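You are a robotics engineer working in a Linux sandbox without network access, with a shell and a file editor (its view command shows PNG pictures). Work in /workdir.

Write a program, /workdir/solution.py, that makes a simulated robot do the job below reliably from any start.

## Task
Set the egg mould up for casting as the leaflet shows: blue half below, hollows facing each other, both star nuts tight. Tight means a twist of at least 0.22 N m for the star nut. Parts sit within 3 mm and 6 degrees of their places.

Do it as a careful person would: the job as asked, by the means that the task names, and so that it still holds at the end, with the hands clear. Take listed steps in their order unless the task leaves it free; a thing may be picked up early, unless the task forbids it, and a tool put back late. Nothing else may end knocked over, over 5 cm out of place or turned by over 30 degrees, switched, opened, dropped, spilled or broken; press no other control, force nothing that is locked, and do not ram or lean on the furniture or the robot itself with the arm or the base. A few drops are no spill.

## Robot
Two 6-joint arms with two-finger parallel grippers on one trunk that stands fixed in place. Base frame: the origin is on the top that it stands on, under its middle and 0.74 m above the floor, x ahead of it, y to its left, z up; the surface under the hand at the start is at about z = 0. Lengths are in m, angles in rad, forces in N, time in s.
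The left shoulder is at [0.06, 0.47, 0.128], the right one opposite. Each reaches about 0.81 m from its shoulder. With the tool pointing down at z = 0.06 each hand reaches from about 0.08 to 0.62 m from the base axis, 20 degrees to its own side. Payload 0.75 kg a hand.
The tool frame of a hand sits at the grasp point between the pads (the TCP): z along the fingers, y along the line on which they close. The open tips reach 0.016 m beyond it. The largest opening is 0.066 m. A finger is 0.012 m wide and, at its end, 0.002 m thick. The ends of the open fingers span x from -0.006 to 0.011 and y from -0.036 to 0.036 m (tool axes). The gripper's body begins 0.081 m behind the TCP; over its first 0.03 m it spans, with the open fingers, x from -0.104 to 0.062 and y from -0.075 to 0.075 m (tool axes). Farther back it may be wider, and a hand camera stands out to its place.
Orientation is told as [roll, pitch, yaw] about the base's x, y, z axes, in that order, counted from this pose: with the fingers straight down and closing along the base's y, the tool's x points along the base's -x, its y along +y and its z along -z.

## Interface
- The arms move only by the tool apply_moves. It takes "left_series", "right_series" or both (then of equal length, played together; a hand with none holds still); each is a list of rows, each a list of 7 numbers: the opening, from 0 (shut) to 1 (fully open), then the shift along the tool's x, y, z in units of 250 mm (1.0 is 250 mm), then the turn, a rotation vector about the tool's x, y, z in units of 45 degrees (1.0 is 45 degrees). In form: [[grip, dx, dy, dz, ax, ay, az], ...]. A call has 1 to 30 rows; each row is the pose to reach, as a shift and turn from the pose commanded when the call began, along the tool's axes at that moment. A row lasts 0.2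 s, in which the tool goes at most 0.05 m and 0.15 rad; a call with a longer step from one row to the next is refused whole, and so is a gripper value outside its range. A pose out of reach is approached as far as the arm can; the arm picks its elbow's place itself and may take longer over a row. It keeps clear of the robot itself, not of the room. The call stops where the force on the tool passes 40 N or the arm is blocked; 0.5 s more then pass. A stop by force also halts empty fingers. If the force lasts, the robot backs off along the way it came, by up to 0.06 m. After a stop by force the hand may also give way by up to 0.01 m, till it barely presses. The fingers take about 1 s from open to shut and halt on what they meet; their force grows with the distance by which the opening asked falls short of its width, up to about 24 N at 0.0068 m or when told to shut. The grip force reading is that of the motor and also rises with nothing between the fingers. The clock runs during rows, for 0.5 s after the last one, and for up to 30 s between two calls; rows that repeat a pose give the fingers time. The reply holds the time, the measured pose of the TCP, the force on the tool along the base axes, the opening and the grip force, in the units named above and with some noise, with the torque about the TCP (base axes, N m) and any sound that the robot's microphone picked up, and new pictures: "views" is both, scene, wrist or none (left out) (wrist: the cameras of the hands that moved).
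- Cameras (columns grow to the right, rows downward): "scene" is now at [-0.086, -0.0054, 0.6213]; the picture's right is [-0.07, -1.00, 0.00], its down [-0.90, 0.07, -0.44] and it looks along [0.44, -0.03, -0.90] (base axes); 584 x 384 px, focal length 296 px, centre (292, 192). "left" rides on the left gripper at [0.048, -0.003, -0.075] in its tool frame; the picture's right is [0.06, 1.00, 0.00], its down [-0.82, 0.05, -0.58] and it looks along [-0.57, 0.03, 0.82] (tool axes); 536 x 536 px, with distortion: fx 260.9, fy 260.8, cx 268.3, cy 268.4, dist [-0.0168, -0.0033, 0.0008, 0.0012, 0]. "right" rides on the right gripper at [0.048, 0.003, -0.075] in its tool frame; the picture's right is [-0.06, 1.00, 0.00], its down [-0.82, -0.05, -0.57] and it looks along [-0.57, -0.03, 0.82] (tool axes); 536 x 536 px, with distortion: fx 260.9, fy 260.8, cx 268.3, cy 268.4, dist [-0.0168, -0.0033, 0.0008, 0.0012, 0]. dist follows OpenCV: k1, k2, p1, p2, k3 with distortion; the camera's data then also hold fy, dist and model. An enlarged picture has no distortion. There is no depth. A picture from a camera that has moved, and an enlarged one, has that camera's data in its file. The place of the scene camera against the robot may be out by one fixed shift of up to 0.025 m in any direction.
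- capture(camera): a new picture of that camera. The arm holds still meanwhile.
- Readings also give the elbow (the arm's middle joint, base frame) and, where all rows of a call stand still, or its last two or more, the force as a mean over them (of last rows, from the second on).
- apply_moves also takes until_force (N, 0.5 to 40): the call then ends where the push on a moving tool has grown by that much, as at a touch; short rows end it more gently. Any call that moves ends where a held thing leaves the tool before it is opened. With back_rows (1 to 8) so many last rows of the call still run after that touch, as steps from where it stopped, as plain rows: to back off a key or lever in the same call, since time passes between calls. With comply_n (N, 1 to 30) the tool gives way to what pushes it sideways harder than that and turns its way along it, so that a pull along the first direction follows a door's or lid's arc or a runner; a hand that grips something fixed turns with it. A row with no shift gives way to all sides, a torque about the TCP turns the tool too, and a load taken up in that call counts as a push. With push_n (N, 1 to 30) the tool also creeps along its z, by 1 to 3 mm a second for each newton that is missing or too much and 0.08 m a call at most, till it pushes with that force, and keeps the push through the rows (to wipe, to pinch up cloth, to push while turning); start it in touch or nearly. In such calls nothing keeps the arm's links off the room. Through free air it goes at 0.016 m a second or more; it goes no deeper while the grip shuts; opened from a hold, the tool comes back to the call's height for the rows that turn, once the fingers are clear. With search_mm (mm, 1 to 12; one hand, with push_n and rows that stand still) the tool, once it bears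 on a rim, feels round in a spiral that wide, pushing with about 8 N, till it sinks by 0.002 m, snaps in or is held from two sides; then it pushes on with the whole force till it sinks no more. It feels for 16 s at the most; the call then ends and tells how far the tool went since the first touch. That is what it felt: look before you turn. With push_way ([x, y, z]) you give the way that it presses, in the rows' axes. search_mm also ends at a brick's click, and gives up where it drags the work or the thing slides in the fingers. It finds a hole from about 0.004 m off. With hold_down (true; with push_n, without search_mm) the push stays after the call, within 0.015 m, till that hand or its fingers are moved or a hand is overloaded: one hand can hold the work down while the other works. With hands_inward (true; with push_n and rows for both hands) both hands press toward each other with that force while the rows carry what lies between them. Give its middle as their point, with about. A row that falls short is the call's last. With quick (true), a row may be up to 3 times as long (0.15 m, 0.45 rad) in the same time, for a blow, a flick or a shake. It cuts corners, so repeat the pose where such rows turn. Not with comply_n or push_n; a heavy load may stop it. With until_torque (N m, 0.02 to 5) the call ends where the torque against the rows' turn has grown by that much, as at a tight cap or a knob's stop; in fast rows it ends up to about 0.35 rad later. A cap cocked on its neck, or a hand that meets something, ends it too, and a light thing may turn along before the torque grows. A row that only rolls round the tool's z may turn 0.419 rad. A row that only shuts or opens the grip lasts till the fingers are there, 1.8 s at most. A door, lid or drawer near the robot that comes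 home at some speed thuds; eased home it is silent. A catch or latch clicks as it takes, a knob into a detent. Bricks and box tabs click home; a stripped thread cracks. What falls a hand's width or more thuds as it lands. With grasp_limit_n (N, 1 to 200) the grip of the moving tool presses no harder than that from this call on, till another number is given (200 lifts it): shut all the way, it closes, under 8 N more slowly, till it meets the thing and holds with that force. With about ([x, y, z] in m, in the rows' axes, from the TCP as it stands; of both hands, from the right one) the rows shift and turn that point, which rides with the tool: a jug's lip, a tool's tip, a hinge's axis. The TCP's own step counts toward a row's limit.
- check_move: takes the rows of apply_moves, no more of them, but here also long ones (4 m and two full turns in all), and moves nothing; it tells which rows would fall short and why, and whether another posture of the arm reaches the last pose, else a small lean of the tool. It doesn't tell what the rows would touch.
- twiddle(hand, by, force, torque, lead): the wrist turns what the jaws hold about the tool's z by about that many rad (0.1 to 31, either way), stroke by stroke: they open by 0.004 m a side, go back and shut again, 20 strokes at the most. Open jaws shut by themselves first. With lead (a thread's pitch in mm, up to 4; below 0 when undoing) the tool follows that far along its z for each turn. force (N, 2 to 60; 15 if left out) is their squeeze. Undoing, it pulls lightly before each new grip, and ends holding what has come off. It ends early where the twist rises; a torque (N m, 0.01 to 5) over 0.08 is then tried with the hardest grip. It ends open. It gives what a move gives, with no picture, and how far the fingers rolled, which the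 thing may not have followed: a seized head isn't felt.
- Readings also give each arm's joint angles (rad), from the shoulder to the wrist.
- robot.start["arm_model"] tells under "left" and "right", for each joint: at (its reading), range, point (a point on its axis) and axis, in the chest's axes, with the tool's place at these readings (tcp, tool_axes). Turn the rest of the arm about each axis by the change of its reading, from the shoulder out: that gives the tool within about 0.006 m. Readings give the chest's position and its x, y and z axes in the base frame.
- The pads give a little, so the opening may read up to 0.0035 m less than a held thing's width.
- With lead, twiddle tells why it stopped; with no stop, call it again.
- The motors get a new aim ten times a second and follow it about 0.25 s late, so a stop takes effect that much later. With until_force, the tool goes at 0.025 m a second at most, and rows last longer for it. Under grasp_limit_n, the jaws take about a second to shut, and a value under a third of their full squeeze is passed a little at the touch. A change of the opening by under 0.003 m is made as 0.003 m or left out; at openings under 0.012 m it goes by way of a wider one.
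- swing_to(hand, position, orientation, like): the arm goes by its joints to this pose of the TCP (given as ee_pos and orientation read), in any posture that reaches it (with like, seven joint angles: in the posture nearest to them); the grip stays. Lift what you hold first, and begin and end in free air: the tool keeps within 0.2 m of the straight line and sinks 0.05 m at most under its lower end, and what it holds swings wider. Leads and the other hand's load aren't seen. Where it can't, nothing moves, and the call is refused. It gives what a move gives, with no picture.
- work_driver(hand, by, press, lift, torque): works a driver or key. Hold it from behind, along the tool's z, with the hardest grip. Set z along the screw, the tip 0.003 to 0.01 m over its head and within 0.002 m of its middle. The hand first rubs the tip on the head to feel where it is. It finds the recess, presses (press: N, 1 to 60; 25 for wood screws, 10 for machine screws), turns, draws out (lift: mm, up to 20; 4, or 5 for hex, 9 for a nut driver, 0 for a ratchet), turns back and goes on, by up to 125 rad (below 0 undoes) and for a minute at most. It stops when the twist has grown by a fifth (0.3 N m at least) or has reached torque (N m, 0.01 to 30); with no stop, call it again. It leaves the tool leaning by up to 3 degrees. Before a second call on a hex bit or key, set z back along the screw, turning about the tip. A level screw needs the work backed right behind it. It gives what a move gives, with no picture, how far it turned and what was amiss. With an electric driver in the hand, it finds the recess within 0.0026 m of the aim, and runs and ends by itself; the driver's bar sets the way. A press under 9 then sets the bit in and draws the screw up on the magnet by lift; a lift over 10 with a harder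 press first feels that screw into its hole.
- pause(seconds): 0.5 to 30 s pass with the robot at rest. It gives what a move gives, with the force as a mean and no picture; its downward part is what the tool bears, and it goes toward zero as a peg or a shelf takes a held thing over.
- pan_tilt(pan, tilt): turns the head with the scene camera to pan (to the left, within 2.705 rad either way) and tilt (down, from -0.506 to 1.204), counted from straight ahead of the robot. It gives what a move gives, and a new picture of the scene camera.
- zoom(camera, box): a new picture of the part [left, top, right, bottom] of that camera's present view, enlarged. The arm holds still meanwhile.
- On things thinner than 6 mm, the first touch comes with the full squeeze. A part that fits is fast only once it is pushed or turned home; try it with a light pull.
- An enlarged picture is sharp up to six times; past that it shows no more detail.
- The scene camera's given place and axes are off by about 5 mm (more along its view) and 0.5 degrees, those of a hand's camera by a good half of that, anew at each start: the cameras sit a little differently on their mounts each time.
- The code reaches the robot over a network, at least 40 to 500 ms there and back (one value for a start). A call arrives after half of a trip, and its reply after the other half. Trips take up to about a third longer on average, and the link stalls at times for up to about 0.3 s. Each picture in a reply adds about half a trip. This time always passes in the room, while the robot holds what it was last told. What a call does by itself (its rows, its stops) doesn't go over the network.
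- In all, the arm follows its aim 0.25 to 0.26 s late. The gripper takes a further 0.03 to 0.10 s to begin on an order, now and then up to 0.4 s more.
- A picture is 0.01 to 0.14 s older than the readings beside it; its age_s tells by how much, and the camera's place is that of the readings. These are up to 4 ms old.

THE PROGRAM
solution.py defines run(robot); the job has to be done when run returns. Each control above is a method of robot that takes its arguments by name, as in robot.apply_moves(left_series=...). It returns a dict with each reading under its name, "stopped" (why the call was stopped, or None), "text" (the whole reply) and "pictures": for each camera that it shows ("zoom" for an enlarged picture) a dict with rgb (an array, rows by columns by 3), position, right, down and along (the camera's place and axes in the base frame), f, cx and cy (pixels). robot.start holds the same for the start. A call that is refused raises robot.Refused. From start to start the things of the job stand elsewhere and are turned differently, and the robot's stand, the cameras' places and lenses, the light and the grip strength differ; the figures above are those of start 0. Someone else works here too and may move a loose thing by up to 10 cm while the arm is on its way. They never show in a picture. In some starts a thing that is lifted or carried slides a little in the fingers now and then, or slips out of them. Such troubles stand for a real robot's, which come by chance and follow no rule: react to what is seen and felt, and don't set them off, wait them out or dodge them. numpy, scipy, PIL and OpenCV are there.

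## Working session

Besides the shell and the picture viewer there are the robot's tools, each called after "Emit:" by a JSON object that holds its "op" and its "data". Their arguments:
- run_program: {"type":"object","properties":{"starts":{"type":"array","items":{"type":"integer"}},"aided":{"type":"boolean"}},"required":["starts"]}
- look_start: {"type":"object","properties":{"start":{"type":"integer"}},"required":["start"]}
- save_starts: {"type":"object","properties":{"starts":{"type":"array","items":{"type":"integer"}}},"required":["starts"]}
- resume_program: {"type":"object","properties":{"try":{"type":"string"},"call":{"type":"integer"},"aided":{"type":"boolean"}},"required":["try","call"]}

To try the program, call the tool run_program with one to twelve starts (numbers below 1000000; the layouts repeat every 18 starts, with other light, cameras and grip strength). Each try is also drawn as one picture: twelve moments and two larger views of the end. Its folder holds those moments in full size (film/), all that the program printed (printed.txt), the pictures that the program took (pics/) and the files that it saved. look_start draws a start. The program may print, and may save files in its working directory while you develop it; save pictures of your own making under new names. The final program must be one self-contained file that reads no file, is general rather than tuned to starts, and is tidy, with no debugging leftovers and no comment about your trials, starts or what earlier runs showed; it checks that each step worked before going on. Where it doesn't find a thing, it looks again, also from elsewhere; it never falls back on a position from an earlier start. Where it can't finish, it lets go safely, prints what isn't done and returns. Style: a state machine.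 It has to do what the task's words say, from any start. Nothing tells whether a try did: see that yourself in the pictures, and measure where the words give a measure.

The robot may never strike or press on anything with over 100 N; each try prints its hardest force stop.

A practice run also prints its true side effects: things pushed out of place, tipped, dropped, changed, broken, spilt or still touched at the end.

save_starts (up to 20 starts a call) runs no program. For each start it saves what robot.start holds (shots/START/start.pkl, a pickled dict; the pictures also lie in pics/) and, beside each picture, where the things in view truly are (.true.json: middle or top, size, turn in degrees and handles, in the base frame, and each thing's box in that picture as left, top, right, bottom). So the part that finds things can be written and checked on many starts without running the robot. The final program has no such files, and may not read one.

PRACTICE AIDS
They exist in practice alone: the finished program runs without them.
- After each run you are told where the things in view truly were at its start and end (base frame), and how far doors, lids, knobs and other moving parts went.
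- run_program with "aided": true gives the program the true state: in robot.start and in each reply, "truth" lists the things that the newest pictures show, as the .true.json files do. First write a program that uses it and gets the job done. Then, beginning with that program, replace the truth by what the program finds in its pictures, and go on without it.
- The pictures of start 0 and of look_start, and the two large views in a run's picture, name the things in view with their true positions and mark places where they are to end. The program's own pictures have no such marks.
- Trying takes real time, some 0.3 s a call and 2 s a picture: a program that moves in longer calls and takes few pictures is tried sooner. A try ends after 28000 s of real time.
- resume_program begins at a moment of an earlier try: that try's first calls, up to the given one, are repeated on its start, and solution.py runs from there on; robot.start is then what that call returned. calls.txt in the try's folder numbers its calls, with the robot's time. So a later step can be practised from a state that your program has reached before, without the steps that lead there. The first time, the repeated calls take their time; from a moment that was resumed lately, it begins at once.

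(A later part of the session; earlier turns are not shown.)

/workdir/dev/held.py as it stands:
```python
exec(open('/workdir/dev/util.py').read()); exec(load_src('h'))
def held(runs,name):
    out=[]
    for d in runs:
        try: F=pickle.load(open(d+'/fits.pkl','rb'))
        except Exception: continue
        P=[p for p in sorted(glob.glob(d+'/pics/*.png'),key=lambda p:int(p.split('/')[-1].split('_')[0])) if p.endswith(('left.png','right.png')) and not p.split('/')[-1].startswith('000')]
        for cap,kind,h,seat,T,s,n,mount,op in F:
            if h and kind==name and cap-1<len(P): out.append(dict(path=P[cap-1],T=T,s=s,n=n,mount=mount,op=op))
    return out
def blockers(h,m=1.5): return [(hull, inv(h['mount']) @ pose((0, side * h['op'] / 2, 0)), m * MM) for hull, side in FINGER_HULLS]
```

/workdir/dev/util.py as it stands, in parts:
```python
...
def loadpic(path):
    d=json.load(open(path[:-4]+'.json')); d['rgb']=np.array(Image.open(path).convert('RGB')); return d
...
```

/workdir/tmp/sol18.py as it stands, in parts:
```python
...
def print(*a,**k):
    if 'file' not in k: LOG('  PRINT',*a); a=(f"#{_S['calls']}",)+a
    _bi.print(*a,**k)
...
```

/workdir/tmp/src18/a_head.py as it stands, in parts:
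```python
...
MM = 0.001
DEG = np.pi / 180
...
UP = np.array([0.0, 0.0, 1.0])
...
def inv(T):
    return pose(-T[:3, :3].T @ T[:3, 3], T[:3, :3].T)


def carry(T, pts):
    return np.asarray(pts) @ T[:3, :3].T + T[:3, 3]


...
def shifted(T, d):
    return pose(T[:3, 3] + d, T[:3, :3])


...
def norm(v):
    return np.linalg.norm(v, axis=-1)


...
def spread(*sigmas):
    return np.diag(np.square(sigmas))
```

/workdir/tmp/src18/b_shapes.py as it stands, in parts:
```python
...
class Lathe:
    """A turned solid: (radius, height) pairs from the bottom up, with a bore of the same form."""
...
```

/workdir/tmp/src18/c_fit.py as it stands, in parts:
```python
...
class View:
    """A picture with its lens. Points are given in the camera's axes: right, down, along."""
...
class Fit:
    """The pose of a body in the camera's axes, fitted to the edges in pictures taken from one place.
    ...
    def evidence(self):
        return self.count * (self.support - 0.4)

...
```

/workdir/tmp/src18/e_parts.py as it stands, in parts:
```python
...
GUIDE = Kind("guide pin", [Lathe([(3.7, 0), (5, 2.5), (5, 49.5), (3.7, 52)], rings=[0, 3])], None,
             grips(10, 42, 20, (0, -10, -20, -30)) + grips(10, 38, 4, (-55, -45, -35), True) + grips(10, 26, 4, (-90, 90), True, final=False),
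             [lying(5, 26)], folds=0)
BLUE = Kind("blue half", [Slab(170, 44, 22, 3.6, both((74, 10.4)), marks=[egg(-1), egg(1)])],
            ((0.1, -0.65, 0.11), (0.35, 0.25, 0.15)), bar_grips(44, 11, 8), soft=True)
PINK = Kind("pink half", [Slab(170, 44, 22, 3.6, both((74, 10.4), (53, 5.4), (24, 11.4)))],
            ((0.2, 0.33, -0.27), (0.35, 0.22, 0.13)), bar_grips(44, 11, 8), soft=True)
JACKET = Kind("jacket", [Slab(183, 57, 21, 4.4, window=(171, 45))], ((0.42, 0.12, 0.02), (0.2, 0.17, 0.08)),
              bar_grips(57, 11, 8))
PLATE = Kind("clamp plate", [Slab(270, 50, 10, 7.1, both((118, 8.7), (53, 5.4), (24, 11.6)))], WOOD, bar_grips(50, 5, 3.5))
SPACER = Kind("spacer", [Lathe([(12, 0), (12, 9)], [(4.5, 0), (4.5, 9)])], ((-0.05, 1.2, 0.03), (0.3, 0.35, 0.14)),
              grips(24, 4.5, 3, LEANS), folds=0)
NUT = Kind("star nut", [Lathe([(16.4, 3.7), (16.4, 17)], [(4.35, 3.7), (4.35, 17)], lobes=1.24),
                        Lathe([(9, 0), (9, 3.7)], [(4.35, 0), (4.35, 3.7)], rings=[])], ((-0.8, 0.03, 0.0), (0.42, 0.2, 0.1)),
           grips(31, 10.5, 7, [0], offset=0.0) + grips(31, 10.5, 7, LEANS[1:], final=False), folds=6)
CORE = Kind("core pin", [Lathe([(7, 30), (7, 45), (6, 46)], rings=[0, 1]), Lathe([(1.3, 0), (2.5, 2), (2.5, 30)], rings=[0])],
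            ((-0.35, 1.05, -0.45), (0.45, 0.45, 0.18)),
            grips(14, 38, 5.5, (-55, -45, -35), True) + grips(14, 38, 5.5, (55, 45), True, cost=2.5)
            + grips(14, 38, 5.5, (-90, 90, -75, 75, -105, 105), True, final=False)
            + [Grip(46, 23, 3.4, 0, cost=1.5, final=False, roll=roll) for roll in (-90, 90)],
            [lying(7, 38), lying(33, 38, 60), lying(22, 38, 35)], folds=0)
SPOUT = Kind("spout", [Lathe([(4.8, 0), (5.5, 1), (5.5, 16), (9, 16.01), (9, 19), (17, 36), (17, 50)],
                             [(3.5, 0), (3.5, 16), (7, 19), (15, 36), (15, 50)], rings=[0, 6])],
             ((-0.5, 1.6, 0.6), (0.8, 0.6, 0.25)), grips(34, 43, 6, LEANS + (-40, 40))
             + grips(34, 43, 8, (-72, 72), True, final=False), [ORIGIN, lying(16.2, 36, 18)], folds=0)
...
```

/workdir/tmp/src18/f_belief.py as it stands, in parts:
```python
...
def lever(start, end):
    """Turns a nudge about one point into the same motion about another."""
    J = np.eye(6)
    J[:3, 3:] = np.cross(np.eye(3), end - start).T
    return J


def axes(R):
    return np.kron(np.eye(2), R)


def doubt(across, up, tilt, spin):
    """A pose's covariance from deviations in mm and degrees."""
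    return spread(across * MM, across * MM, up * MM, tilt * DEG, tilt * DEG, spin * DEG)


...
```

View /workdir/tmp/a.png

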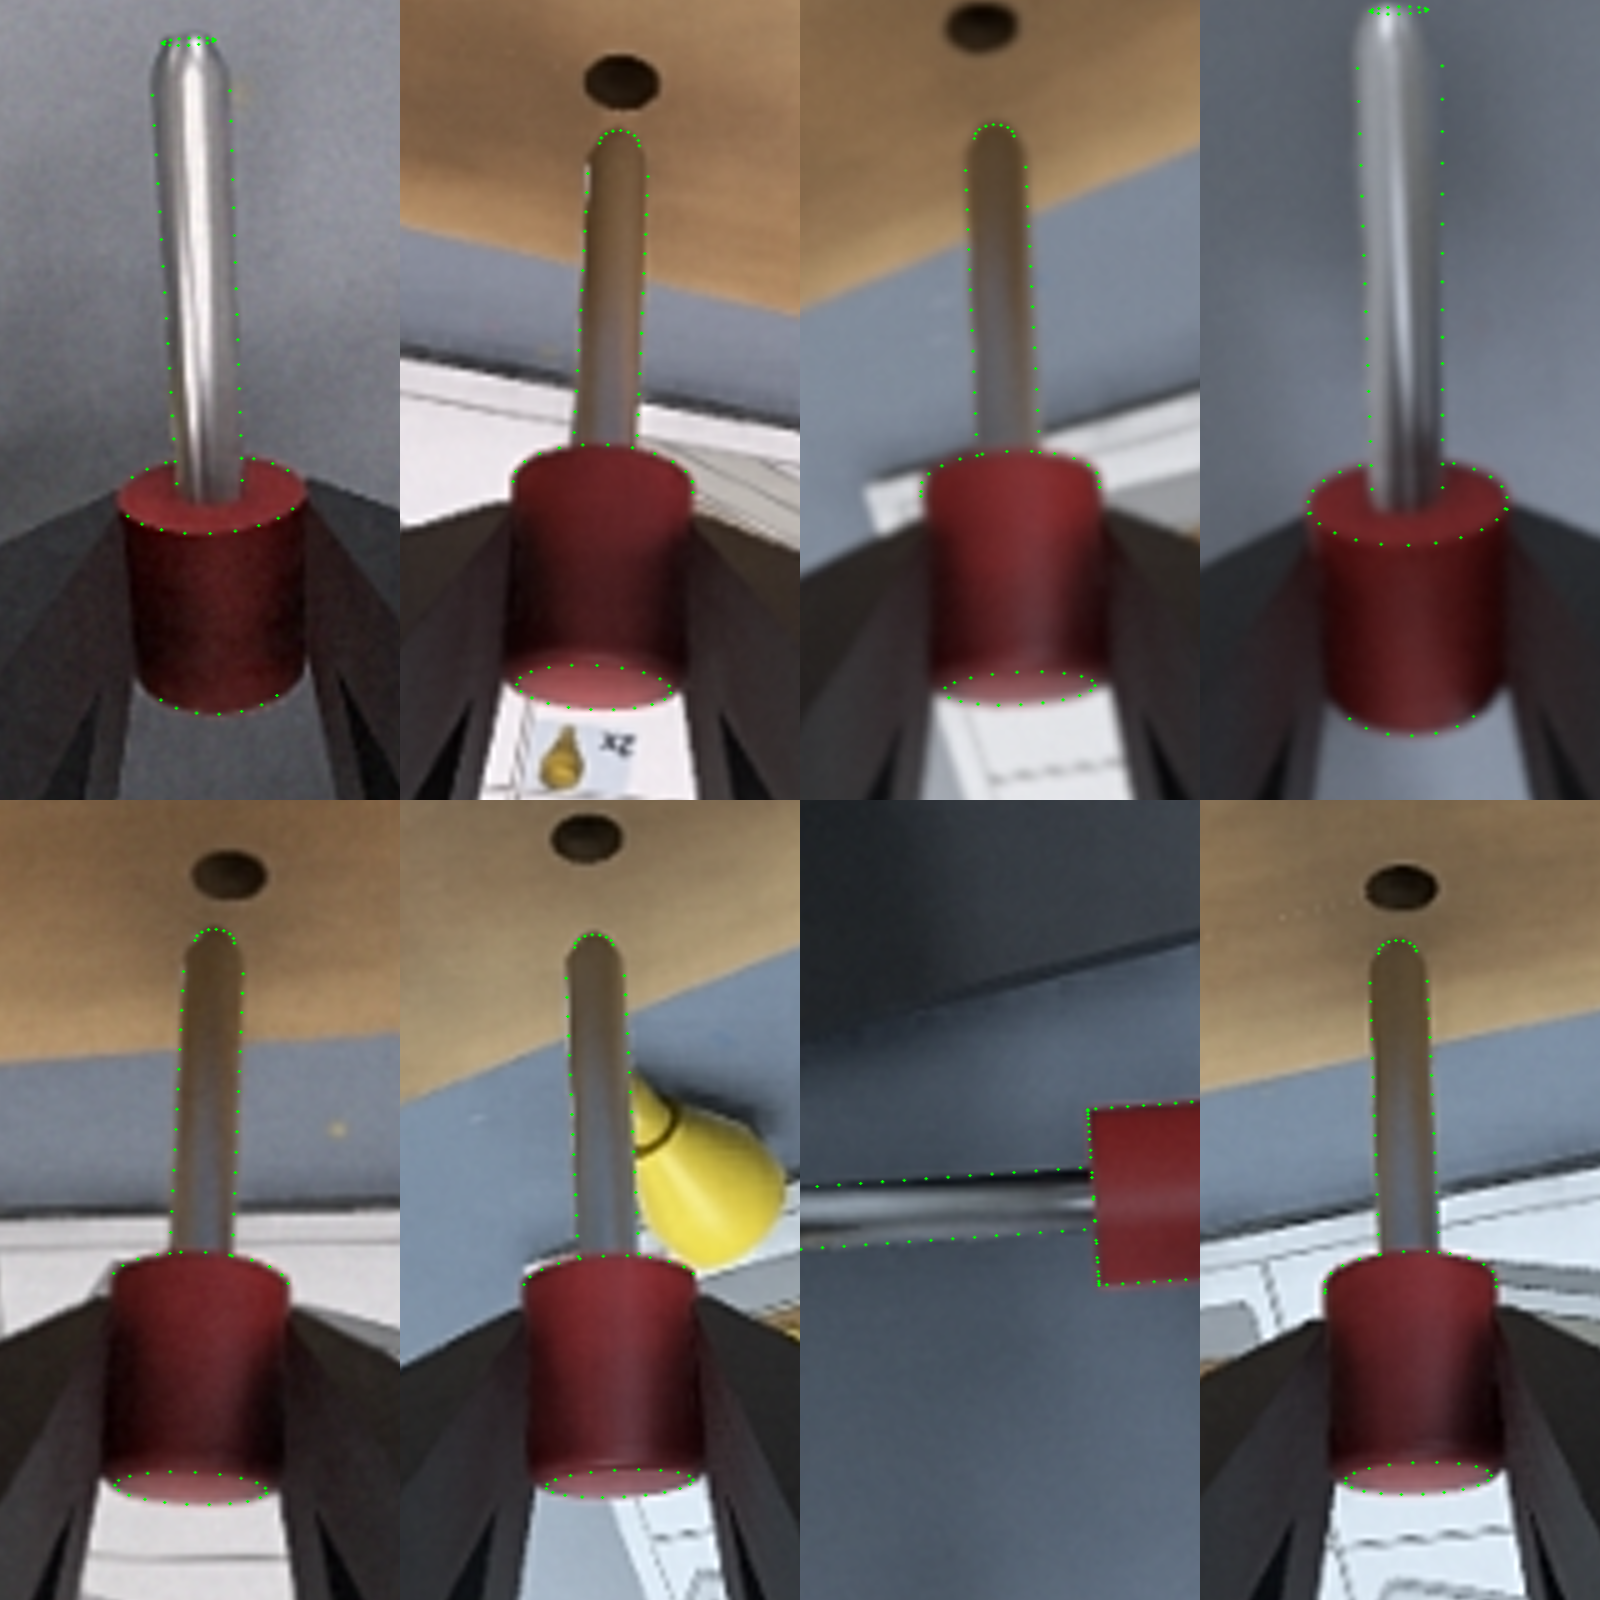

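```bash
cd /workdir && python3 - <<'E'
import re
p='src/e_parts.py'; s=open(p).read()
s=s.replace('''[Lathe([(7, 30), (7, 45), (6, 46)], rings=[0, 1]), Lathe([(1.3, 0), (2.5, 2), (2.5, 30)], rings=[0])]''','''[Lathe([(7, 30), (7, 44.8), (5.8, 46)], rings=[0, 2]), Lathe([(1.6, 0), (2.5, 2), (2.5, 30)], rings=[0])]''')
open(p,'w').write(s)
E
cat > dev/t30.py <<'E'
exec(open('/workdir/dev/held.py').read())
K={k.name:k for k in (GUIDE,BLUE,PINK,JACKET,PLATE,SPACER,NUT,CORE,SPOUT)}
rng=np.random.default_rng(1)
for name in sys.argv[1:]:
    kind=K[name]; H=held(sorted(glob.glob('/workdir/runs/018*')),name)
    if name=='core pin': H=H[6:]
    H=H[::max(1,len(H)//14)]
    print('==',name,len(H))
    for h in H:
        pic_=loadpic(h['path']); v=View(pic_); back=inv(h['mount'])
        body=[(s,np.diag([1,min(1,h['op']/(2*kind.high[1])) if kind.soft else 1,1,1])) for s,_ in kind.body]
        g=v.given[:3,:3].T@(-UP)
        def cov(c,T):
            J=lever(carry(T,kind.middle),T[:3,3]); 
            if not kind.folds: J[3:,3:]-=np.outer(T[:3,2],T[:3,2])
            return J@c@J.T
        A=axes(back[:3,:3]); base=A@(spread(.6*MM,.3*MM,.6*MM,.5*DEG,.8*DEG,.5*DEG)+doubt(.5,.5,.2,.2))@A.T
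        S=A@spread(1.5*MM,.1*MM,1.5*MM,.3*DEG,5*DEG,.3*DEG)@A.T; S[:3,:3]+=np.outer(g,g)*(6*MM)**2
        bl=blockers(h); T0=Fit([v],body,h['T'],cov(base,h['T']),bl).pose
        line=''
        for slide in (0,3,6,10):
            T=shifted(T0,-g*slide*MM)
            a=Fit([v],body,T,cov(base,T),bl); b=Fit([v],body,T,cov(base+S,T),bl)
            e=lambda f: norm(carry(f.pose,kind.feet)-carry(T0,kind.feet)).max()*1e3
            line+=f' |{slide:2d}: s{a.support:.2f} u{a.surprise:.1f} e{e(a):4.1f} > s{b.support:.2f} u{b.surprise:.1f} e{e(b):4.1f} ev{b.evidence()-a.evidence():+3.0f}'
        print(f'n{a.count:3d}',line)
E
python3 dev/t30.py "core pin" "guide pin" spacer "star nut" spout
```

```text
== core pin 14
n 59  | 0: s0.84 u0.3 e 0.3 > s0.85 u0.1 e 0.2 ev -0 | 3: s0.84 u2.3 e 1.6 > s0.84 u0.5 e 0.5 ev +1 | 6: s0.72 u5.0 e 2.6 > s0.85 u1.0 e 0.2 ev +6 |10: s0.48 u0.7 e 9.6 > s0.83 u1.6 e 0.1 ev+21
n 68  | 0: s0.88 u0.3 e 0.2 > s0.86 u0.1 e 0.2 ev -1 | 3: s0.86 u3.1 e 0.6 > s0.86 u0.5 e 0.3 ev -1 | 6: s0.72 u4.5 e 3.6 > s0.88 u1.0 e 0.3 ev +8 |10: s0.49 u2.8 e 9.2 > s0.88 u1.6 e 0.2 ev+22
n 58  | 0: s0.93 u0.1 e 0.0 > s0.93 u0.0 e 0.0 ev -0 | 3: s0.93 u3.6 e 0.2 > s0.93 u0.5 e 0.0 ev +1 | 6: s0.55 u0.6 e 5.6 > s0.93 u1.0 e 0.0 ev+23 |10: s0.48 u1.3 e 9.2 > s0.93 u1.6 e 0.0 ev+27
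n 70  | 0: s0.71 u0.9 e 0.5 > s0.71 u0.3 e 0.7 ev -1 | 3: s0.66 u2.2 e 2.1 > s0.72 u0.6 e 0.6 ev +3 | 6: s0.60 u3.2 e 5.4 > s0.72 u1.1 e 0.6 ev +6 |10: s0.51 u2.8 e 9.1 > s0.67 u1.9 e 6.1 ev +9
n 57  | 0: s0.81 u0.1 e 0.1 > s0.80 u0.0 e 0.1 ev -1 | 3: s0.80 u3.7 e 0.1 > s0.80 u0.5 e 0.1 ev -0 | 6: s0.50 u0.8 e 6.3 > s0.81 u1.0 e 0.1 ev+18 |10: s0.50 u4.5 e 6.5 > s0.80 u1.6 e 0.1 ev+18
n 60  | 0: s0.78 u0.1 e 0.1 > s0.79 u0.1 e 0.0 ev +1 | 3: s0.77 u2.6 e 1.2 > s0.79 u0.5 e 0.1 ev +2 | 6: s0.72 u5.8 e 1.9 > s0.79 u1.0 e 0.1 ev +5 |10: s0.39 u1.7 e 9.8 > s0.79 u1.6 e 0.1 ev+27
n 69  | 0: s0.89 u0.4 e 0.3 > s0.88 u0.1 e 0.4 ev +2 | 3: s0.84 u2.8 e 0.9 > s0.88 u0.6 e 0.3 ev +2 | 6: s0.62 u3.3 e 4.5 > s0.88 u1.4 e 3.0 ev+15 |10: s0.48 u2.8 e 9.1 > s0.88 u1.7 e 0.3 ev+22
n 59  | 0: s0.94 u0.2 e 0.0 > s0.94 u0.1 e 0.0 ev -0 | 3: s0.94 u3.7 e 0.2 > s0.94 u0.5 e 0.0 ev +0 | 6: s0.61 u1.8 e 4.7 > s0.94 u1.0 e 0.1 ev+22 |10: s0.50 u0.9 e10.5 > s0.94 u1.6 e 0.0 ev+27
n 59  | 0: s0.75 u0.8 e 0.4 > s0.74 u0.6 e 0.6 ev +0 | 3: s0.73 u2.8 e 1.1 > s0.73 u0.7 e 0.6 ev -1 | 6: s0.60 u4.0 e 4.0 > s0.74 u1.0 e 0.6 ev +7 |10: s0.50 u5.6 e 8.8 > s0.74 u1.6 e 0.6 ev+13
n 66  | 0: s0.86 u0.2 e 0.1 > s0.85 u0.0 e 0.1 ev -0 | 3: s0.81 u2.4 e 1.3 > s0.86 u0.5 e 0.1 ev +2 | 6: s0.70 u3.4 e 4.4 > s0.86 u1.0 e 0.1 ev +9 |10: s0.50 u2.3 e 9.3 > s0.86 u1.6 e 0.1 ev+20
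n 59  | 0: s0.90 u0.2 e 0.0 > s0.89 u0.1 e 0.1 ev -0 | 3: s0.89 u3.7 e 0.2 > s0.89 u0.5 e 0.1 ev +1 | 6: s0.55 u2.0 e 4.4 > s0.89 u1.0 e 0.0 ev+19 |10: s0.40 u1.1 e10.7 > s0.89 u1.6 e 0.0 ev+28
n 74  | 0: s0.88 u0.2 e 0.1 > s0.88 u0.1 e 0.2 ev +1 | 3: s0.87 u1.4 e 1.9 > s0.88 u0.5 e 0.1 ev -1 | 6: s0.75 u1.6 e 5.3 > s0.88 u1.0 e 0.1 ev +8 |10: s0.70 u2.3 e 9.4 > s0.88 u1.6 e 0.1 ev+10
n 66  | 0: s0.87 u0.1 e 0.1 > s0.86 u0.0 e 0.1 ev -0 | 3: s0.82 u2.4 e 1.3 > s0.86 u0.5 e 0.1 ev +2 | 6: s0.69 u3.4 e 4.6 > s0.87 u1.0 e 0.1 ev+11 |10: s0.51 u2.2 e 9.3 > s0.87 u1.6 e 0.0 ev+21
n 60  | 0: s0.95 u0.3 e 0.1 > s0.95 u0.1 e 0.1 ev -0 | 3: s0.94 u3.7 e 0.3 > s0.94 u0.5 e 0.1 ev +2 | 6: s0.59 u2.5 e 4.1 > s0.95 u1.0 e 0.1 ev+21 |10: s0.52 u0.5 e10.0 > s0.95 u1.6 e 0.2 ev+24
== guide pin 18
n 17  | 0: s0.80 u0.3 e 0.2 > s0.81 u0.3 e 0.8 ev -1 | 3: s0.74 u2.1 e 1.7 > s0.80 u0.7 e 0.9 ev +1 | 6: s0.68 u4.1 e 3.8 > s0.80 u1.1 e 0.7 ev +2 |10: s0.47 u0.5 e10.2 > s0.79 u1.6 e 0.4 ev +9
n 20  | 0: s0.76 u0.2 e 0.1 > s0.78 u0.7 e 1.8 ev -0 | 3: s0.73 u1.8 e 2.1 > s0.80 u0.6 e 0.9 ev +2 | 6: s0.69 u3.6 e 4.4 > s0.80 u1.0 e 0.4 ev +1 |10: s0.46 u2.1 e10.5 > s0.72 u1.5 e 0.6 ev +9
n 36  | 0: s0.92 u0.3 e 0.2 > s0.92 u0.2 e 0.5 ev +0 | 3: s0.91 u3.2 e 0.8 > s0.92 u0.6 e 0.4 ev +1 | 6: s0.56 u1.8 e 5.3 > s0.92 u1.0 e 0.4 ev+15 |10: s0.41 u1.5 e11.0 > s0.92 u1.7 e 0.4 ev+20
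n 34  | 0: s0.78 u0.3 e 0.2 > s0.77 u0.3 e 0.6 ev -0 | 3: s0.75 u2.9 e 1.2 > s0.78 u0.7 e 0.9 ev +1 | 6: s0.50 u3.3 e 8.2 > s0.76 u1.1 e 0.7 ev+10 |10: s0.54 u1.3 e 9.5 > s0.62 u3.3 e20.1 ev +3
n 32  | 0: s0.88 u0.1 e 0.1 > s0.88 u0.1 e 0.2 ev +0 | 3: s0.87 u3.0 e 1.0 > s0.89 u0.5 e 0.3 ev -0 | 6: s0.54 u1.7 e 6.7 > s0.89 u1.0 e 0.3 ev+14 |10: s0.50 u1.9 e11.0 > s0.88 u1.6 e 0.1 ev+16
n 28  | 0: s0.68 u0.2 e 0.1 > s0.68 u0.7 e 1.7 ev +0 | 3: s0.68 u2.0 e 2.0 > s0.74 u0.8 e 1.5 ev -1 | 6: s0.62 u4.1 e 4.0 > s0.67 u1.0 e 0.5 ev +1 |10: s0.49 u3.2 e10.6 > s0.75 u1.9 e 2.2 ev +5
n 22  | 0: s0.71 u0.3 e 0.2 > s0.73 u0.3 e 0.5 ev +2 | 3: s0.72 u2.2 e 1.9 > s0.72 u0.6 e 0.9 ev +0 | 6: s0.64 u4.4 e 3.7 > s0.73 u1.0 e 0.7 ev +4 |10: s0.49 u0.9 e 9.9 > s0.72 u1.6 e 0.8 ev +7
n 35  | 0: s0.76 u0.1 e 0.1 > s0.75 u0.4 e 0.8 ev +0 | 3: s0.73 u2.9 e 1.2 > s0.76 u0.6 e 0.4 ev +1 | 6: s0.67 u5.5 e 2.9 > s0.76 u1.1 e 0.5 ev +4 |10: s0.34 u1.1 e10.5 > s0.75 u1.6 e 0.2 ev+15
n 37  | 0: s0.76 u0.2 e 0.1 > s0.75 u0.5 e 1.3 ev +1 | 3: s0.75 u2.9 e 1.1 > s0.75 u0.8 e 1.2 ev +1 | 6: s0.51 u0.9 e 5.8 > s0.75 u1.1 e 1.3 ev+10 |10: s0.48 u4.1 e 7.5 > s0.78 u1.6 e 3.1 ev+11
n 23  | 0: s0.88 u0.3 e 0.2 > s0.88 u0.2 e 0.7 ev -0 | 3: s0.84 u2.2 e 1.5 > s0.88 u0.6 e 0.5 ev +0 | 6: s0.75 u4.1 e 3.3 > s0.88 u1.0 e 0.3 ev +2 |10: s0.35 u1.7 e11.0 > s0.88 u1.6 e 0.2 ev+15
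n 23  | 0: s0.75 u0.4 e 0.2 > s0.84 u0.3 e 0.5 ev -0 | 3: s0.73 u2.1 e 1.7 > s0.75 u0.5 e 0.3 ev +1 | 6: s0.63 u4.0 e 4.5 > s0.76 u1.0 e 0.1 ev +4 |10: s0.37 u1.5 e10.9 > s0.77 u1.6 e 0.3 ev+12
n 33  | 0: s0.88 u0.1 e 0.1 > s0.88 u0.2 e 0.4 ev -0 | 3: s0.85 u2.7 e 1.4 > s0.88 u0.5 e 0.2 ev +1 | 6: s0.78 u5.4 e 2.7 > s0.86 u1.0 e 0.4 ev +3 |10: s0.34 u1.9 e10.9 > s0.87 u1.6 e 0.1 ev+19
n 34  | 0: s0.82 u0.2 e 0.1 > s0.83 u0.8 e 1.8 ev -1 | 3: s0.81 u2.9 e 1.0 > s0.83 u1.0 e 2.0 ev -1 | 6: s0.52 u1.1 e 5.1 > s0.82 u0.9 e 0.1 ev+12 |10: s0.46 u1.2 e 9.4 > s0.76 u1.8 e 2.2 ev+12
n 23  | 0: s0.87 u0.4 e 0.3 > s0.87 u0.2 e 0.6 ev +1 | 3: s0.84 u2.4 e 1.4 > s0.87 u0.6 e 0.7 ev +0 | 6: s0.77 u4.5 e 3.4 > s0.87 u1.0 e 0.6 ev +2 |10: s0.49 u3.9 e 8.1 > s0.86 u1.7 e 0.4 ev +9
n 21  | 0: s0.91 u0.4 e 0.2 > s0.90 u0.4 e 0.7 ev -0 | 3: s0.88 u2.4 e 1.4 > s0.91 u0.7 e 0.8 ev +1 | 6: s0.78 u4.6 e 3.1 > s0.91 u1.1 e 0.8 ev +4 |10: s0.39 u0.7 e10.0 > s0.90 u1.7 e 0.6 ev+14
n 24  | 0: s0.94 u0.1 e 0.1 > s0.93 u0.2 e 0.7 ev -0 | 3: s0.90 u2.3 e 1.4 > s0.93 u0.6 e 0.6 ev -1 | 6: s0.81 u4.4 e 3.3 > s0.94 u1.0 e 0.3 ev +3 |10: s0.44 u0.2 e 9.9 > s0.94 u1.6 e 0.2 ev+14
n 24  | 0: s0.76 u0.2 e 0.1 > s0.89 u3.2 e 5.9 ev +0 | 3: s0.76 u2.3 e 1.8 > s0.91 u3.4 e 6.3 ev +0 | 6: s0.51 u2.8 e 7.0 > s0.89 u3.4 e 5.9 ev +8 |10: s0.53 u0.7 e 9.7 > s0.88 u3.7 e 5.8 ev +7
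n 21  | 0: s0.79 u0.2 e 0.1 > s0.93 u3.4 e 6.2 ev -0 | 3: s0.81 u2.3 e 1.9 > s0.92 u3.4 e 6.1 ev -2 | 6: s0.52 u2.5 e 7.3 > s0.92 u3.6 e 6.1 ev +8 |10: s0.60 u2.3 e 9.6 > s0.90 u3.7 e 5.8 ev +6
== spacer 25
n 59  | 0: s0.99 u0.0 e 0.0 > s0.99 u0.0 e 0.0 ev -0 | 3: s0.99 u3.4 e 0.4 > s0.99 u0.5 e 0.0 ev +0 | 6: s0.94 u6.6 e 0.9 > s0.99 u1.0 e 0.0 ev +3 |10: s0.42 u3.7 e 9.3 > s0.99 u1.6 e 0.0 ev+31
n 62  | 0: s0.95 u0.0 e 0.0 > s0.95 u0.0 e 0.0 ev -0 | 3: s0.95 u3.4 e 0.4 > s0.95 u0.5 e 0.0 ev +0 | 6: s0.90 u6.6 e 1.0 > s0.96 u1.0 e 0.0 ev +3 |10: s0.41 u4.5 e 9.1 > s0.96 u1.6 e 0.0 ev+30
n 61  | 0: s0.98 u0.0 e 0.0 > s0.98 u0.0 e 0.0 ev -0 | 3: s0.97 u3.4 e 0.4 > s0.98 u0.5 e 0.0 ev +1 | 6: s0.94 u6.6 e 1.0 > s0.98 u1.0 e 0.0 ev +2 |10: s0.40 u4.5 e 9.0 > s0.98 u1.6 e 0.0 ev+32
n 61  | 0: s0.93 u0.1 e 0.0 > s0.93 u0.1 e 0.0 ev +0 | 3: s0.93 u3.4 e 0.4 > s0.93 u0.5 e 0.0 ev +0 | 6: s0.89 u6.6 e 1.0 > s0.94 u1.0 e 0.1 ev +3 |10: s0.42 u4.5 e 9.0 > s0.94 u1.6 e 0.1 ev+28
n 58  | 0: s0.89 u0.1 e 0.0 > s0.89 u0.1 e 0.0 ev -0 | 3: s0.88 u3.3 e 0.5 > s0.89 u0.5 e 0.0 ev +1 | 6: s0.82 u6.2 e 1.4 > s0.89 u1.0 e 0.0 ev +3 |10: s0.37 u4.1 e 9.2 > s0.89 u1.6 e 0.0 ev+29
n 62  | 0: s0.96 u0.1 e 0.0 > s0.96 u0.0 e 0.0 ev +0 | 3: s0.96 u3.3 e 0.5 > s0.96 u0.5 e 0.1 ev +0 | 6: s0.91 u6.3 e 1.3 > s0.96 u1.0 e 0.1 ev +3 |10: s0.43 u4.5 e 9.3 > s0.96 u1.6 e 0.1 ev+29
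n 57  | 0: s0.97 u0.0 e 0.0 > s0.97 u0.0 e 0.0 ev +0 | 3: s0.96 u3.3 e 0.5 > s0.97 u0.5 e 0.0 ev +1 | 6: s0.90 u6.4 e 1.2 > s0.97 u1.0 e 0.0 ev +4 |10: s0.46 u7.9 e 4.9 > s0.97 u1.6 e 0.1 ev+28
n 59  | 0: s0.93 u0.1 e 0.0 > s0.92 u0.0 e 0.0 ev -0 | 3: s0.92 u3.3 e 0.6 > s0.93 u0.5 e 0.0 ev +1 | 6: s0.87 u6.3 e 1.4 > s0.92 u1.0 e 0.0 ev +3 |10: s0.29 u1.0 e 9.7 > s0.93 u1.6 e 0.1 ev+35
n 63  | 0: s0.92 u0.1 e 0.0 > s0.93 u0.1 e 0.0 ev +0 | 3: s0.92 u3.4 e 0.4 > s0.93 u0.5 e 0.0 ev +0 | 6: s0.87 u6.5 e 1.2 > s0.92 u1.0 e 0.0 ev +3 |10: s0.24 u1.0 e10.1 > s0.93 u1.6 e 0.0 ev+41
n 65  | 0: s0.87 u0.1 e 0.0 > s0.87 u0.0 e 0.0 ev -0 | 3: s0.86 u3.3 e 0.5 > s0.87 u0.5 e 0.0 ev +1 | 6: s0.81 u6.3 e 1.4 > s0.87 u1.0 e 0.0 ev +4 |10: s0.25 u1.3 e10.8 > s0.87 u1.6 e 0.1 ev+37
n 64  | 0: s0.89 u0.1 e 0.0 > s0.89 u0.1 e 0.1 ev +0 | 3: s0.89 u3.3 e 0.5 > s0.89 u0.5 e 0.0 ev +0 | 6: s0.84 u6.4 e 1.2 > s0.89 u1.0 e 0.0 ev +3 |10: s0.25 u1.2 e10.8 > s0.90 u1.6 e 0.0 ev+39
n 65  | 0: s0.88 u0.0 e 0.0 > s0.89 u0.0 e 0.0 ev +0 | 3: s0.87 u3.3 e 0.5 > s0.88 u0.5 e 0.0 ev +1 | 6: s0.81 u6.4 e 1.3 > s0.89 u1.0 e 0.0 ev +4 |10: s0.25 u0.9 e10.5 > s0.88 u1.6 e 0.0 ev+38
n 59  | 0: s0.98 u0.1 e 0.0 > s0.98 u0.0 e 0.0 ev -0 | 3: s0.98 u3.4 e 0.5 > s0.98 u0.5 e 0.0 ev +0 | 6: s0.94 u6.7 e 1.0 > s0.98 u1.0 e 0.1 ev +2 |10: s0.32 u1.4 e10.4 > s0.98 u1.6 e 0.0 ev+37
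n 59  | 0: s0.97 u0.0 e 0.0 > s0.97 u0.0 e 0.0 ev +0 | 3: s0.96 u3.3 e 0.5 > s0.97 u0.5 e 0.0 ev +1 | 6: s0.92 u6.6 e 1.1 > s0.97 u1.0 e 0.0 ev +3 |10: s0.30 u1.5 e10.4 > s0.97 u1.6 e 0.0 ev+37
n 59  | 0: s0.96 u0.1 e 0.0 > s0.96 u0.1 e 0.0 ev +0 | 3: s0.96 u3.3 e 0.5 > s0.96 u0.5 e 0.0 ev +0 | 6: s0.91 u6.5 e 1.3 > s0.96 u1.0 e 0.0 ev +3 |10: s0.28 u1.3 e10.2 > s0.96 u1.6 e 0.1 ev+38
n 59  | 0: s0.96 u0.1 e 0.0 > s0.96 u0.1 e 0.0 ev -0 | 3: s0.95 u3.4 e 0.5 > s0.96 u0.5 e 0.0 ev +1 | 6: s0.92 u6.6 e 1.1 > s0.96 u1.0 e 0.0 ev +3 |10: s0.27 u1.1 e10.0 > s0.96 u1.6 e 0.1 ev+39
n 61  | 0: s0.94 u0.0 e 0.0 > s0.94 u0.0 e 0.0 ev +0 | 3: s0.93 u3.3 e 0.5 > s0.94 u0.5 e 0.1 ev +1 | 6: s0.90 u6.4 e 1.2 > s0.94 u1.0 e 0.0 ev +2 |10: s0.27 u0.8 e 9.9 > s0.94 u1.6 e 0.0 ev+38
n 60  | 0: s0.99 u0.0 e 0.0 > s0.99 u0.0 e 0.0 ev -0 | 3: s0.98 u3.3 e 0.5 > s0.99 u0.5 e 0.0 ev +0 | 6: s0.94 u6.5 e 1.2 > s0.99 u1.0 e 0.1 ev +3 |10: s0.30 u1.2 e10.6 > s0.98 u1.6 e 0.1 ev+38
n 60  | 0: s0.98 u0.0 e 0.0 > s0.98 u0.0 e 0.0 ev +0 | 3: s0.97 u3.4 e 0.5 > s0.98 u0.5 e 0.0 ev +0 | 6: s0.93 u6.5 e 1.2 > s0.98 u1.0 e 0.0 ev +3 |10: s0.26 u0.8 e 9.9 > s0.98 u1.6 e 0.0 ev+40
n 60  | 0: s0.98 u0.1 e 0.0 > s0.98 u0.0 e 0.0 ev -0 | 3: s0.97 u3.3 e 0.5 > s0.98 u0.5 e 0.0 ev +1 | 6: s0.93 u6.5 e 1.2 > s0.98 u1.0 e 0.0 ev +3 |10: s0.26 u0.9 e10.2 > s0.98 u1.6 e 0.0 ev+40
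n 61  | 0: s0.97 u0.1 e 0.0 > s0.97 u0.1 e 0.0 ev +0 | 3: s0.96 u3.3 e 0.5 > s0.97 u0.5 e 0.0 ev -1 | 6: s0.89 u6.2 e 1.2 > s0.95 u1.0 e 0.0 ev +4 |10: s0.44 u3.3 e 9.3 > s0.95 u1.6 e 0.0 ev+28
n 62  | 0: s0.93 u0.1 e 0.0 > s0.93 u0.1 e 0.0 ev +0 | 3: s0.92 u3.2 e 0.6 > s0.93 u0.5 e 0.0 ev +1 | 6: s0.86 u6.1 e 1.4 > s0.93 u1.0 e 0.0 ev +4 |10: s0.52 u3.0 e 9.3 > s0.93 u1.6 e 0.1 ev+22
n 64  | 0: s0.97 u0.1 e 0.0 > s0.96 u0.1 e 0.0 ev -0 | 3: s0.96 u3.2 e 0.5 > s0.97 u0.5 e 0.0 ev +0 | 6: s0.89 u6.1 e 1.4 > s0.97 u1.0 e 0.0 ev +4 |10: s0.53 u3.1 e10.0 > s0.97 u1.6 e 0.0 ev+23
n 60  | 0: s0.96 u0.1 e 0.0 > s0.96 u0.1 e 0.0 ev +0 | 3: s0.96 u3.2 e 0.5 > s0.96 u0.5 e 0.0 ev +0 | 6: s0.89 u6.0 e 1.4 > s0.97 u1.0 e 0.0 ev +4 |10: s0.53 u3.3 e 9.5 > s0.97 u1.6 e 0.1 ev+23
n 63  | 0: s0.96 u0.1 e 0.0 > s0.96 u0.0 e 0.0 ev -0 | 3: s0.94 u3.2 e 0.6 > s0.96 u0.5 e 0.0 ev +1 | 6: s0.86 u5.9 e 1.5 > s0.96 u1.0 e 0.0 ev +5 |10: s0.53 u3.4 e 9.2 > s0.96 u1.6 e 0.0 ev+23
== star nut 15
n 82  | 0: s0.85 u0.1 e 0.0 > s0.85 u0.1 e 0.0 ev +0 | 3: s0.84 u3.5 e 0.3 > s0.85 u0.5 e 0.0 ev +1 | 6: s0.80 u6.9 e 0.8 > s0.85 u1.0 e 0.0 ev +4 |10: s0.27 u1.7 e10.9 > s0.85 u1.6 e 0.0 ev+47
n 80  | 0: s0.78 u0.9 e 0.1 > s0.79 u0.6 e 0.4 ev +1 | 3: s0.76 u3.4 e 0.4 > s0.79 u0.8 e 0.4 ev +3 | 6: s0.69 u6.5 e 1.1 > s0.79 u1.2 e 0.4 ev +8 |10: s0.26 u1.5 e10.0 > s0.79 u1.7 e 0.4 ev+44
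n 82  | 0: s0.88 u0.1 e 0.0 > s0.88 u0.1 e 0.0 ev +0 | 3: s0.88 u3.4 e 0.4 > s0.88 u0.5 e 0.0 ev +0 | 6: s0.84 u6.8 e 0.8 > s0.88 u1.0 e 0.0 ev +3 |10: s0.41 u3.8 e 9.3 > s0.88 u1.6 e 0.0 ev+33
n 80  | 0: s0.83 u0.2 e 0.1 > s0.85 u0.7 e 0.7 ev +1 | 3: s0.83 u3.4 e 0.5 > s0.85 u0.8 e 0.7 ev +0 | 6: s0.76 u6.5 e 1.1 > s0.85 u1.1 e 0.7 ev +6 |10: s0.38 u3.1 e 9.6 > s0.85 u1.7 e 0.7 ev+32
n 79  | 0: s0.83 u0.1 e 0.0 > s0.87 u0.7 e 0.6 ev +2 | 3: s0.82 u3.4 e 0.4 > s0.86 u0.8 e 0.6 ev +1 | 6: s0.76 u6.5 e 1.1 > s0.87 u1.1 e 0.7 ev +6 |10: s0.38 u3.2 e 9.4 > s0.86 u1.7 e 0.7 ev+32
n 82  | 0: s0.81 u0.3 e 0.1 > s0.81 u0.2 e 0.1 ev -0 | 3: s0.80 u3.5 e 0.3 > s0.81 u0.5 e 0.1 ev +0 | 6: s0.76 u6.9 e 0.8 > s0.81 u1.0 e 0.1 ev +3 |10: s0.35 u4.3 e 9.1 > s0.81 u1.6 e 0.1 ev+32
n 80  | 0: s0.81 u0.2 e 0.0 > s0.81 u0.2 e 0.1 ev +0 | 3: s0.81 u3.5 e 0.3 > s0.81 u0.5 e 0.1 ev +0 | 6: s0.77 u6.9 e 0.8 > s0.81 u1.0 e 0.1 ev +3 |10: s0.40 u4.3 e 8.5 > s0.81 u1.6 e 0.0 ev+28
n 84  | 0: s0.82 u0.1 e 0.0 > s0.82 u0.0 e 0.0 ev -0 | 3: s0.81 u3.4 e 0.4 > s0.82 u0.5 e 0.0 ev +1 | 6: s0.76 u6.7 e 0.9 > s0.82 u1.0 e 0.0 ev +4 |10: s0.38 u4.3 e 9.2 > s0.82 u1.6 e 0.0 ev+36
n 83  | 0: s0.78 u0.2 e 0.0 > s0.82 u0.6 e 0.5 ev +4 | 3: s0.77 u3.5 e 0.5 > s0.82 u0.8 e 0.5 ev +4 | 6: s0.73 u6.7 e 1.0 > s0.82 u1.1 e 0.5 ev +6 |10: s0.36 u3.6 e 9.6 > s0.82 u1.7 e 0.5 ev+37
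n 83  | 0: s0.80 u0.5 e 0.1 > s0.81 u0.5 e 0.5 ev +1 | 3: s0.78 u3.5 e 0.5 > s0.81 u0.6 e 0.5 ev +2 | 6: s0.75 u6.8 e 0.9 > s0.81 u1.0 e 0.4 ev +5 |10: s0.36 u3.7 e 9.5 > s0.81 u1.6 e 0.5 ev+37
n 84  | 0: s0.83 u0.1 e 0.0 > s0.82 u0.0 e 0.0 ev -1 | 3: s0.81 u3.5 e 0.3 > s0.82 u0.5 e 0.0 ev +1 | 6: s0.76 u6.9 e 0.8 > s0.83 u1.0 e 0.0 ev +4 |10: s0.37 u4.1 e 9.0 > s0.83 u1.6 e 0.0 ev+31
n 80  | 0: s0.79 u1.5 e 0.2 > s0.82 u0.7 e 0.4 ev +2 | 3: s0.80 u3.9 e 0.3 > s0.82 u0.9 e 0.4 ev +2 | 6: s0.75 u7.0 e 0.7 > s0.82 u1.2 e 0.4 ev +5 |10: s0.33 u4.2 e 8.8 > s0.82 u1.8 e 0.4 ev+35
n 78  | 0: s0.80 u0.1 e 0.0 > s0.80 u0.1 e 0.0 ev -0 | 3: s0.79 u3.6 e 0.4 > s0.80 u0.5 e 0.0 ev -0 | 6: s0.76 u7.1 e 0.8 > s0.80 u1.0 e 0.0 ev +3 |10: s0.19 u1.4 e 9.2 > s0.80 u1.6 e 0.0 ev+46
n 78  | 0: s0.83 u0.1 e 0.0 > s0.83 u0.0 e 0.1 ev +0 | 3: s0.82 u3.4 e 0.4 > s0.83 u0.5 e 0.1 ev +1 | 6: s0.78 u6.8 e 0.9 > s0.83 u1.0 e 0.0 ev +3 |10: s0.38 u4.8 e 8.5 > s0.83 u1.6 e 0.1 ev+33
n 77  | 0: s0.87 u0.2 e 0.0 > s0.87 u0.2 e 0.0 ev -1 | 3: s0.86 u3.5 e 0.4 > s0.87 u0.5 e 0.0 ev +1 | 6: s0.81 u6.8 e 0.9 > s0.87 u1.0 e 0.0 ev +3 |10: s0.28 u1.9 e10.2 > s0.87 u1.6 e 0.0 ev+42
== spout 16
n127  | 0: s0.83 u0.0 e 0.0 > s0.83 u0.1 e 0.1 ev -1 | 3: s0.81 u3.5 e 0.7 > s0.84 u0.5 e 0.1 ev +2 | 6: s0.79 u6.7 e 1.9 > s0.83 u1.0 e 0.2 ev +4 |10: s0.23 u3.8 e11.8 > s0.83 u1.6 e 0.2 ev+66
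n115  | 0: s0.88 u0.0 e 0.0 > s0.88 u0.0 e 0.1 ev +0 | 3: s0.87 u3.6 e 0.4 > s0.88 u0.5 e 0.1 ev +1 | 6: s0.53 u4.0 e 3.9 > s0.87 u1.0 e 0.0 ev+35 |10: s0.25 u4.1 e 8.2 > s0.88 u1.6 e 0.1 ev+67
n 95  | 0: s0.92 u0.0 e 0.0 > s0.92 u0.0 e 0.0 ev +0 | 3: s0.91 u3.5 e 0.4 > s0.92 u0.5 e 0.0 ev +0 | 6: s0.54 u3.1 e 4.6 > s0.92 u1.0 e 0.0 ev+36 |10: s0.46 u6.3 e 6.2 > s0.92 u1.6 e 0.0 ev+44
n100  | 0: s0.91 u0.1 e 0.0 > s0.91 u0.1 e 0.0 ev -0 | 3: s0.91 u3.6 e 0.3 > s0.91 u0.5 e 0.0 ev +1 | 6: s0.53 u3.3 e 4.6 > s0.91 u1.0 e 0.0 ev+36 |10: s0.25 u3.2 e 9.1 > s0.91 u1.6 e 0.0 ev+63
n 96  | 0: s0.95 u0.0 e 0.0 > s0.95 u0.0 e 0.0 ev +0 | 3: s0.94 u3.6 e 0.3 > s0.95 u0.5 e 0.0 ev +0 | 6: s0.56 u3.3 e 4.6 > s0.95 u1.0 e 0.0 ev+36 |10: s0.39 u4.6 e 8.2 > s0.95 u1.6 e 0.0 ev+53
n100  | 0: s0.91 u0.1 e 0.0 > s0.91 u0.1 e 0.0 ev -0 | 3: s0.90 u3.5 e 0.4 > s0.91 u0.5 e 0.0 ev +1 | 6: s0.53 u3.1 e 4.7 > s0.91 u1.0 e 0.0 ev+38 |10: s0.40 u4.4 e 7.9 > s0.91 u1.6 e 0.0 ev+50
n108  | 0: s0.92 u0.0 e 0.0 > s0.92 u0.0 e 0.0 ev +0 | 3: s0.92 u3.6 e 0.3 > s0.92 u0.5 e 0.0 ev +1 | 6: s0.54 u3.9 e 4.8 > s0.92 u1.0 e 0.0 ev+35 |10: s0.31 u2.6 e 9.4 > s0.93 u1.6 e 0.0 ev+59
n104  | 0: s0.90 u0.0 e 0.0 > s0.91 u0.0 e 0.0 ev +0 | 3: s0.90 u3.6 e 0.3 > s0.91 u0.5 e 0.0 ev +1 | 6: s0.86 u7.0 e 0.8 > s0.90 u1.0 e 0.0 ev +4 |10: s0.39 u4.8 e 8.5 > s0.91 u1.6 e 0.0 ev+49
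n100  | 0: s0.88 u0.0 e 0.0 > s0.88 u0.0 e 0.0 ev -0 | 3: s0.89 u3.5 e 0.4 > s0.88 u0.5 e 0.0 ev -0 | 6: s0.52 u3.1 e 4.6 > s0.88 u1.0 e 0.0 ev+34 |10: s0.26 u3.0 e 9.1 > s0.88 u1.6 e 0.0 ev+60
n102  | 0: s0.93 u0.0 e 0.0 > s0.93 u0.0 e 0.0 ev +0 | 3: s0.94 u3.6 e 0.3 > s0.93 u0.5 e 0.0 ev -0 | 6: s0.55 u3.8 e 4.9 > s0.93 u1.0 e 0.0 ev+37 |10: s0.36 u3.0 e 9.3 > s0.93 u1.6 e 0.0 ev+56
n 97  | 0: s0.90 u0.0 e 0.0 > s0.90 u0.1 e 0.0 ev +0 | 3: s0.89 u3.5 e 0.3 > s0.90 u0.5 e 0.0 ev +1 | 6: s0.56 u3.1 e 4.5 > s0.90 u1.0 e 0.0 ev+32 |10: s0.46 u6.2 e 6.2 > s0.90 u1.6 e 0.0 ev+42
n 95  | 0: s0.94 u0.0 e 0.0 > s0.94 u0.0 e 0.0 ev -1 | 3: s0.93 u3.6 e 0.3 > s0.94 u0.5 e 0.0 ev +1 | 6: s0.53 u3.1 e 4.7 > s0.94 u1.0 e 0.0 ev+39 |10: s0.41 u5.6 e 6.8 > s0.94 u1.6 e 0.0 ev+50
n 97  | 0: s0.93 u0.0 e 0.0 > s0.93 u0.0 e 0.0 ev -0 | 3: s0.92 u3.6 e 0.3 > s0.93 u0.5 e 0.0 ev +1 | 6: s0.90 u7.1 e 0.7 > s0.93 u1.0 e 0.0 ev +3 |10: s0.42 u5.5 e 7.4 > s0.93 u1.6 e 0.0 ev+48
n 94  | 0: s0.90 u0.3 e 0.2 > s0.90 u0.4 e 1.0 ev +1 | 3: s0.90 u3.3 e 1.2 > s0.90 u0.6 e 1.0 ev -0 | 6: s0.56 u3.1 e 4.2 > s0.90 u1.0 e 1.0 ev+30 |10: s0.48 u6.4 e 6.3 > s0.90 u1.6 e 1.0 ev+38
n100  | 0: s0.95 u0.0 e 0.0 > s0.95 u0.0 e 0.0 ev +0 | 3: s0.94 u3.6 e 0.3 > s0.95 u0.5 e 0.0 ev +0 | 6: s0.53 u2.7 e 5.1 > s0.95 u1.0 e 0.0 ev+40 |10: s0.44 u5.1 e 7.3 > s0.95 u1.6 e 0.0 ev+48
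n137  | 0: s0.91 u0.0 e 0.0 > s0.91 u0.0 e 0.0 ev +0 | 3: s0.90 u3.7 e 0.2 > s0.91 u0.5 e 0.0 ev +1 | 6: s0.52 u5.7 e 3.1 > s0.91 u1.0 e 0.0 ev+51 |10: s0.27 u1.7 e10.0 > s0.91 u1.6 e 0.0 ev+84
```

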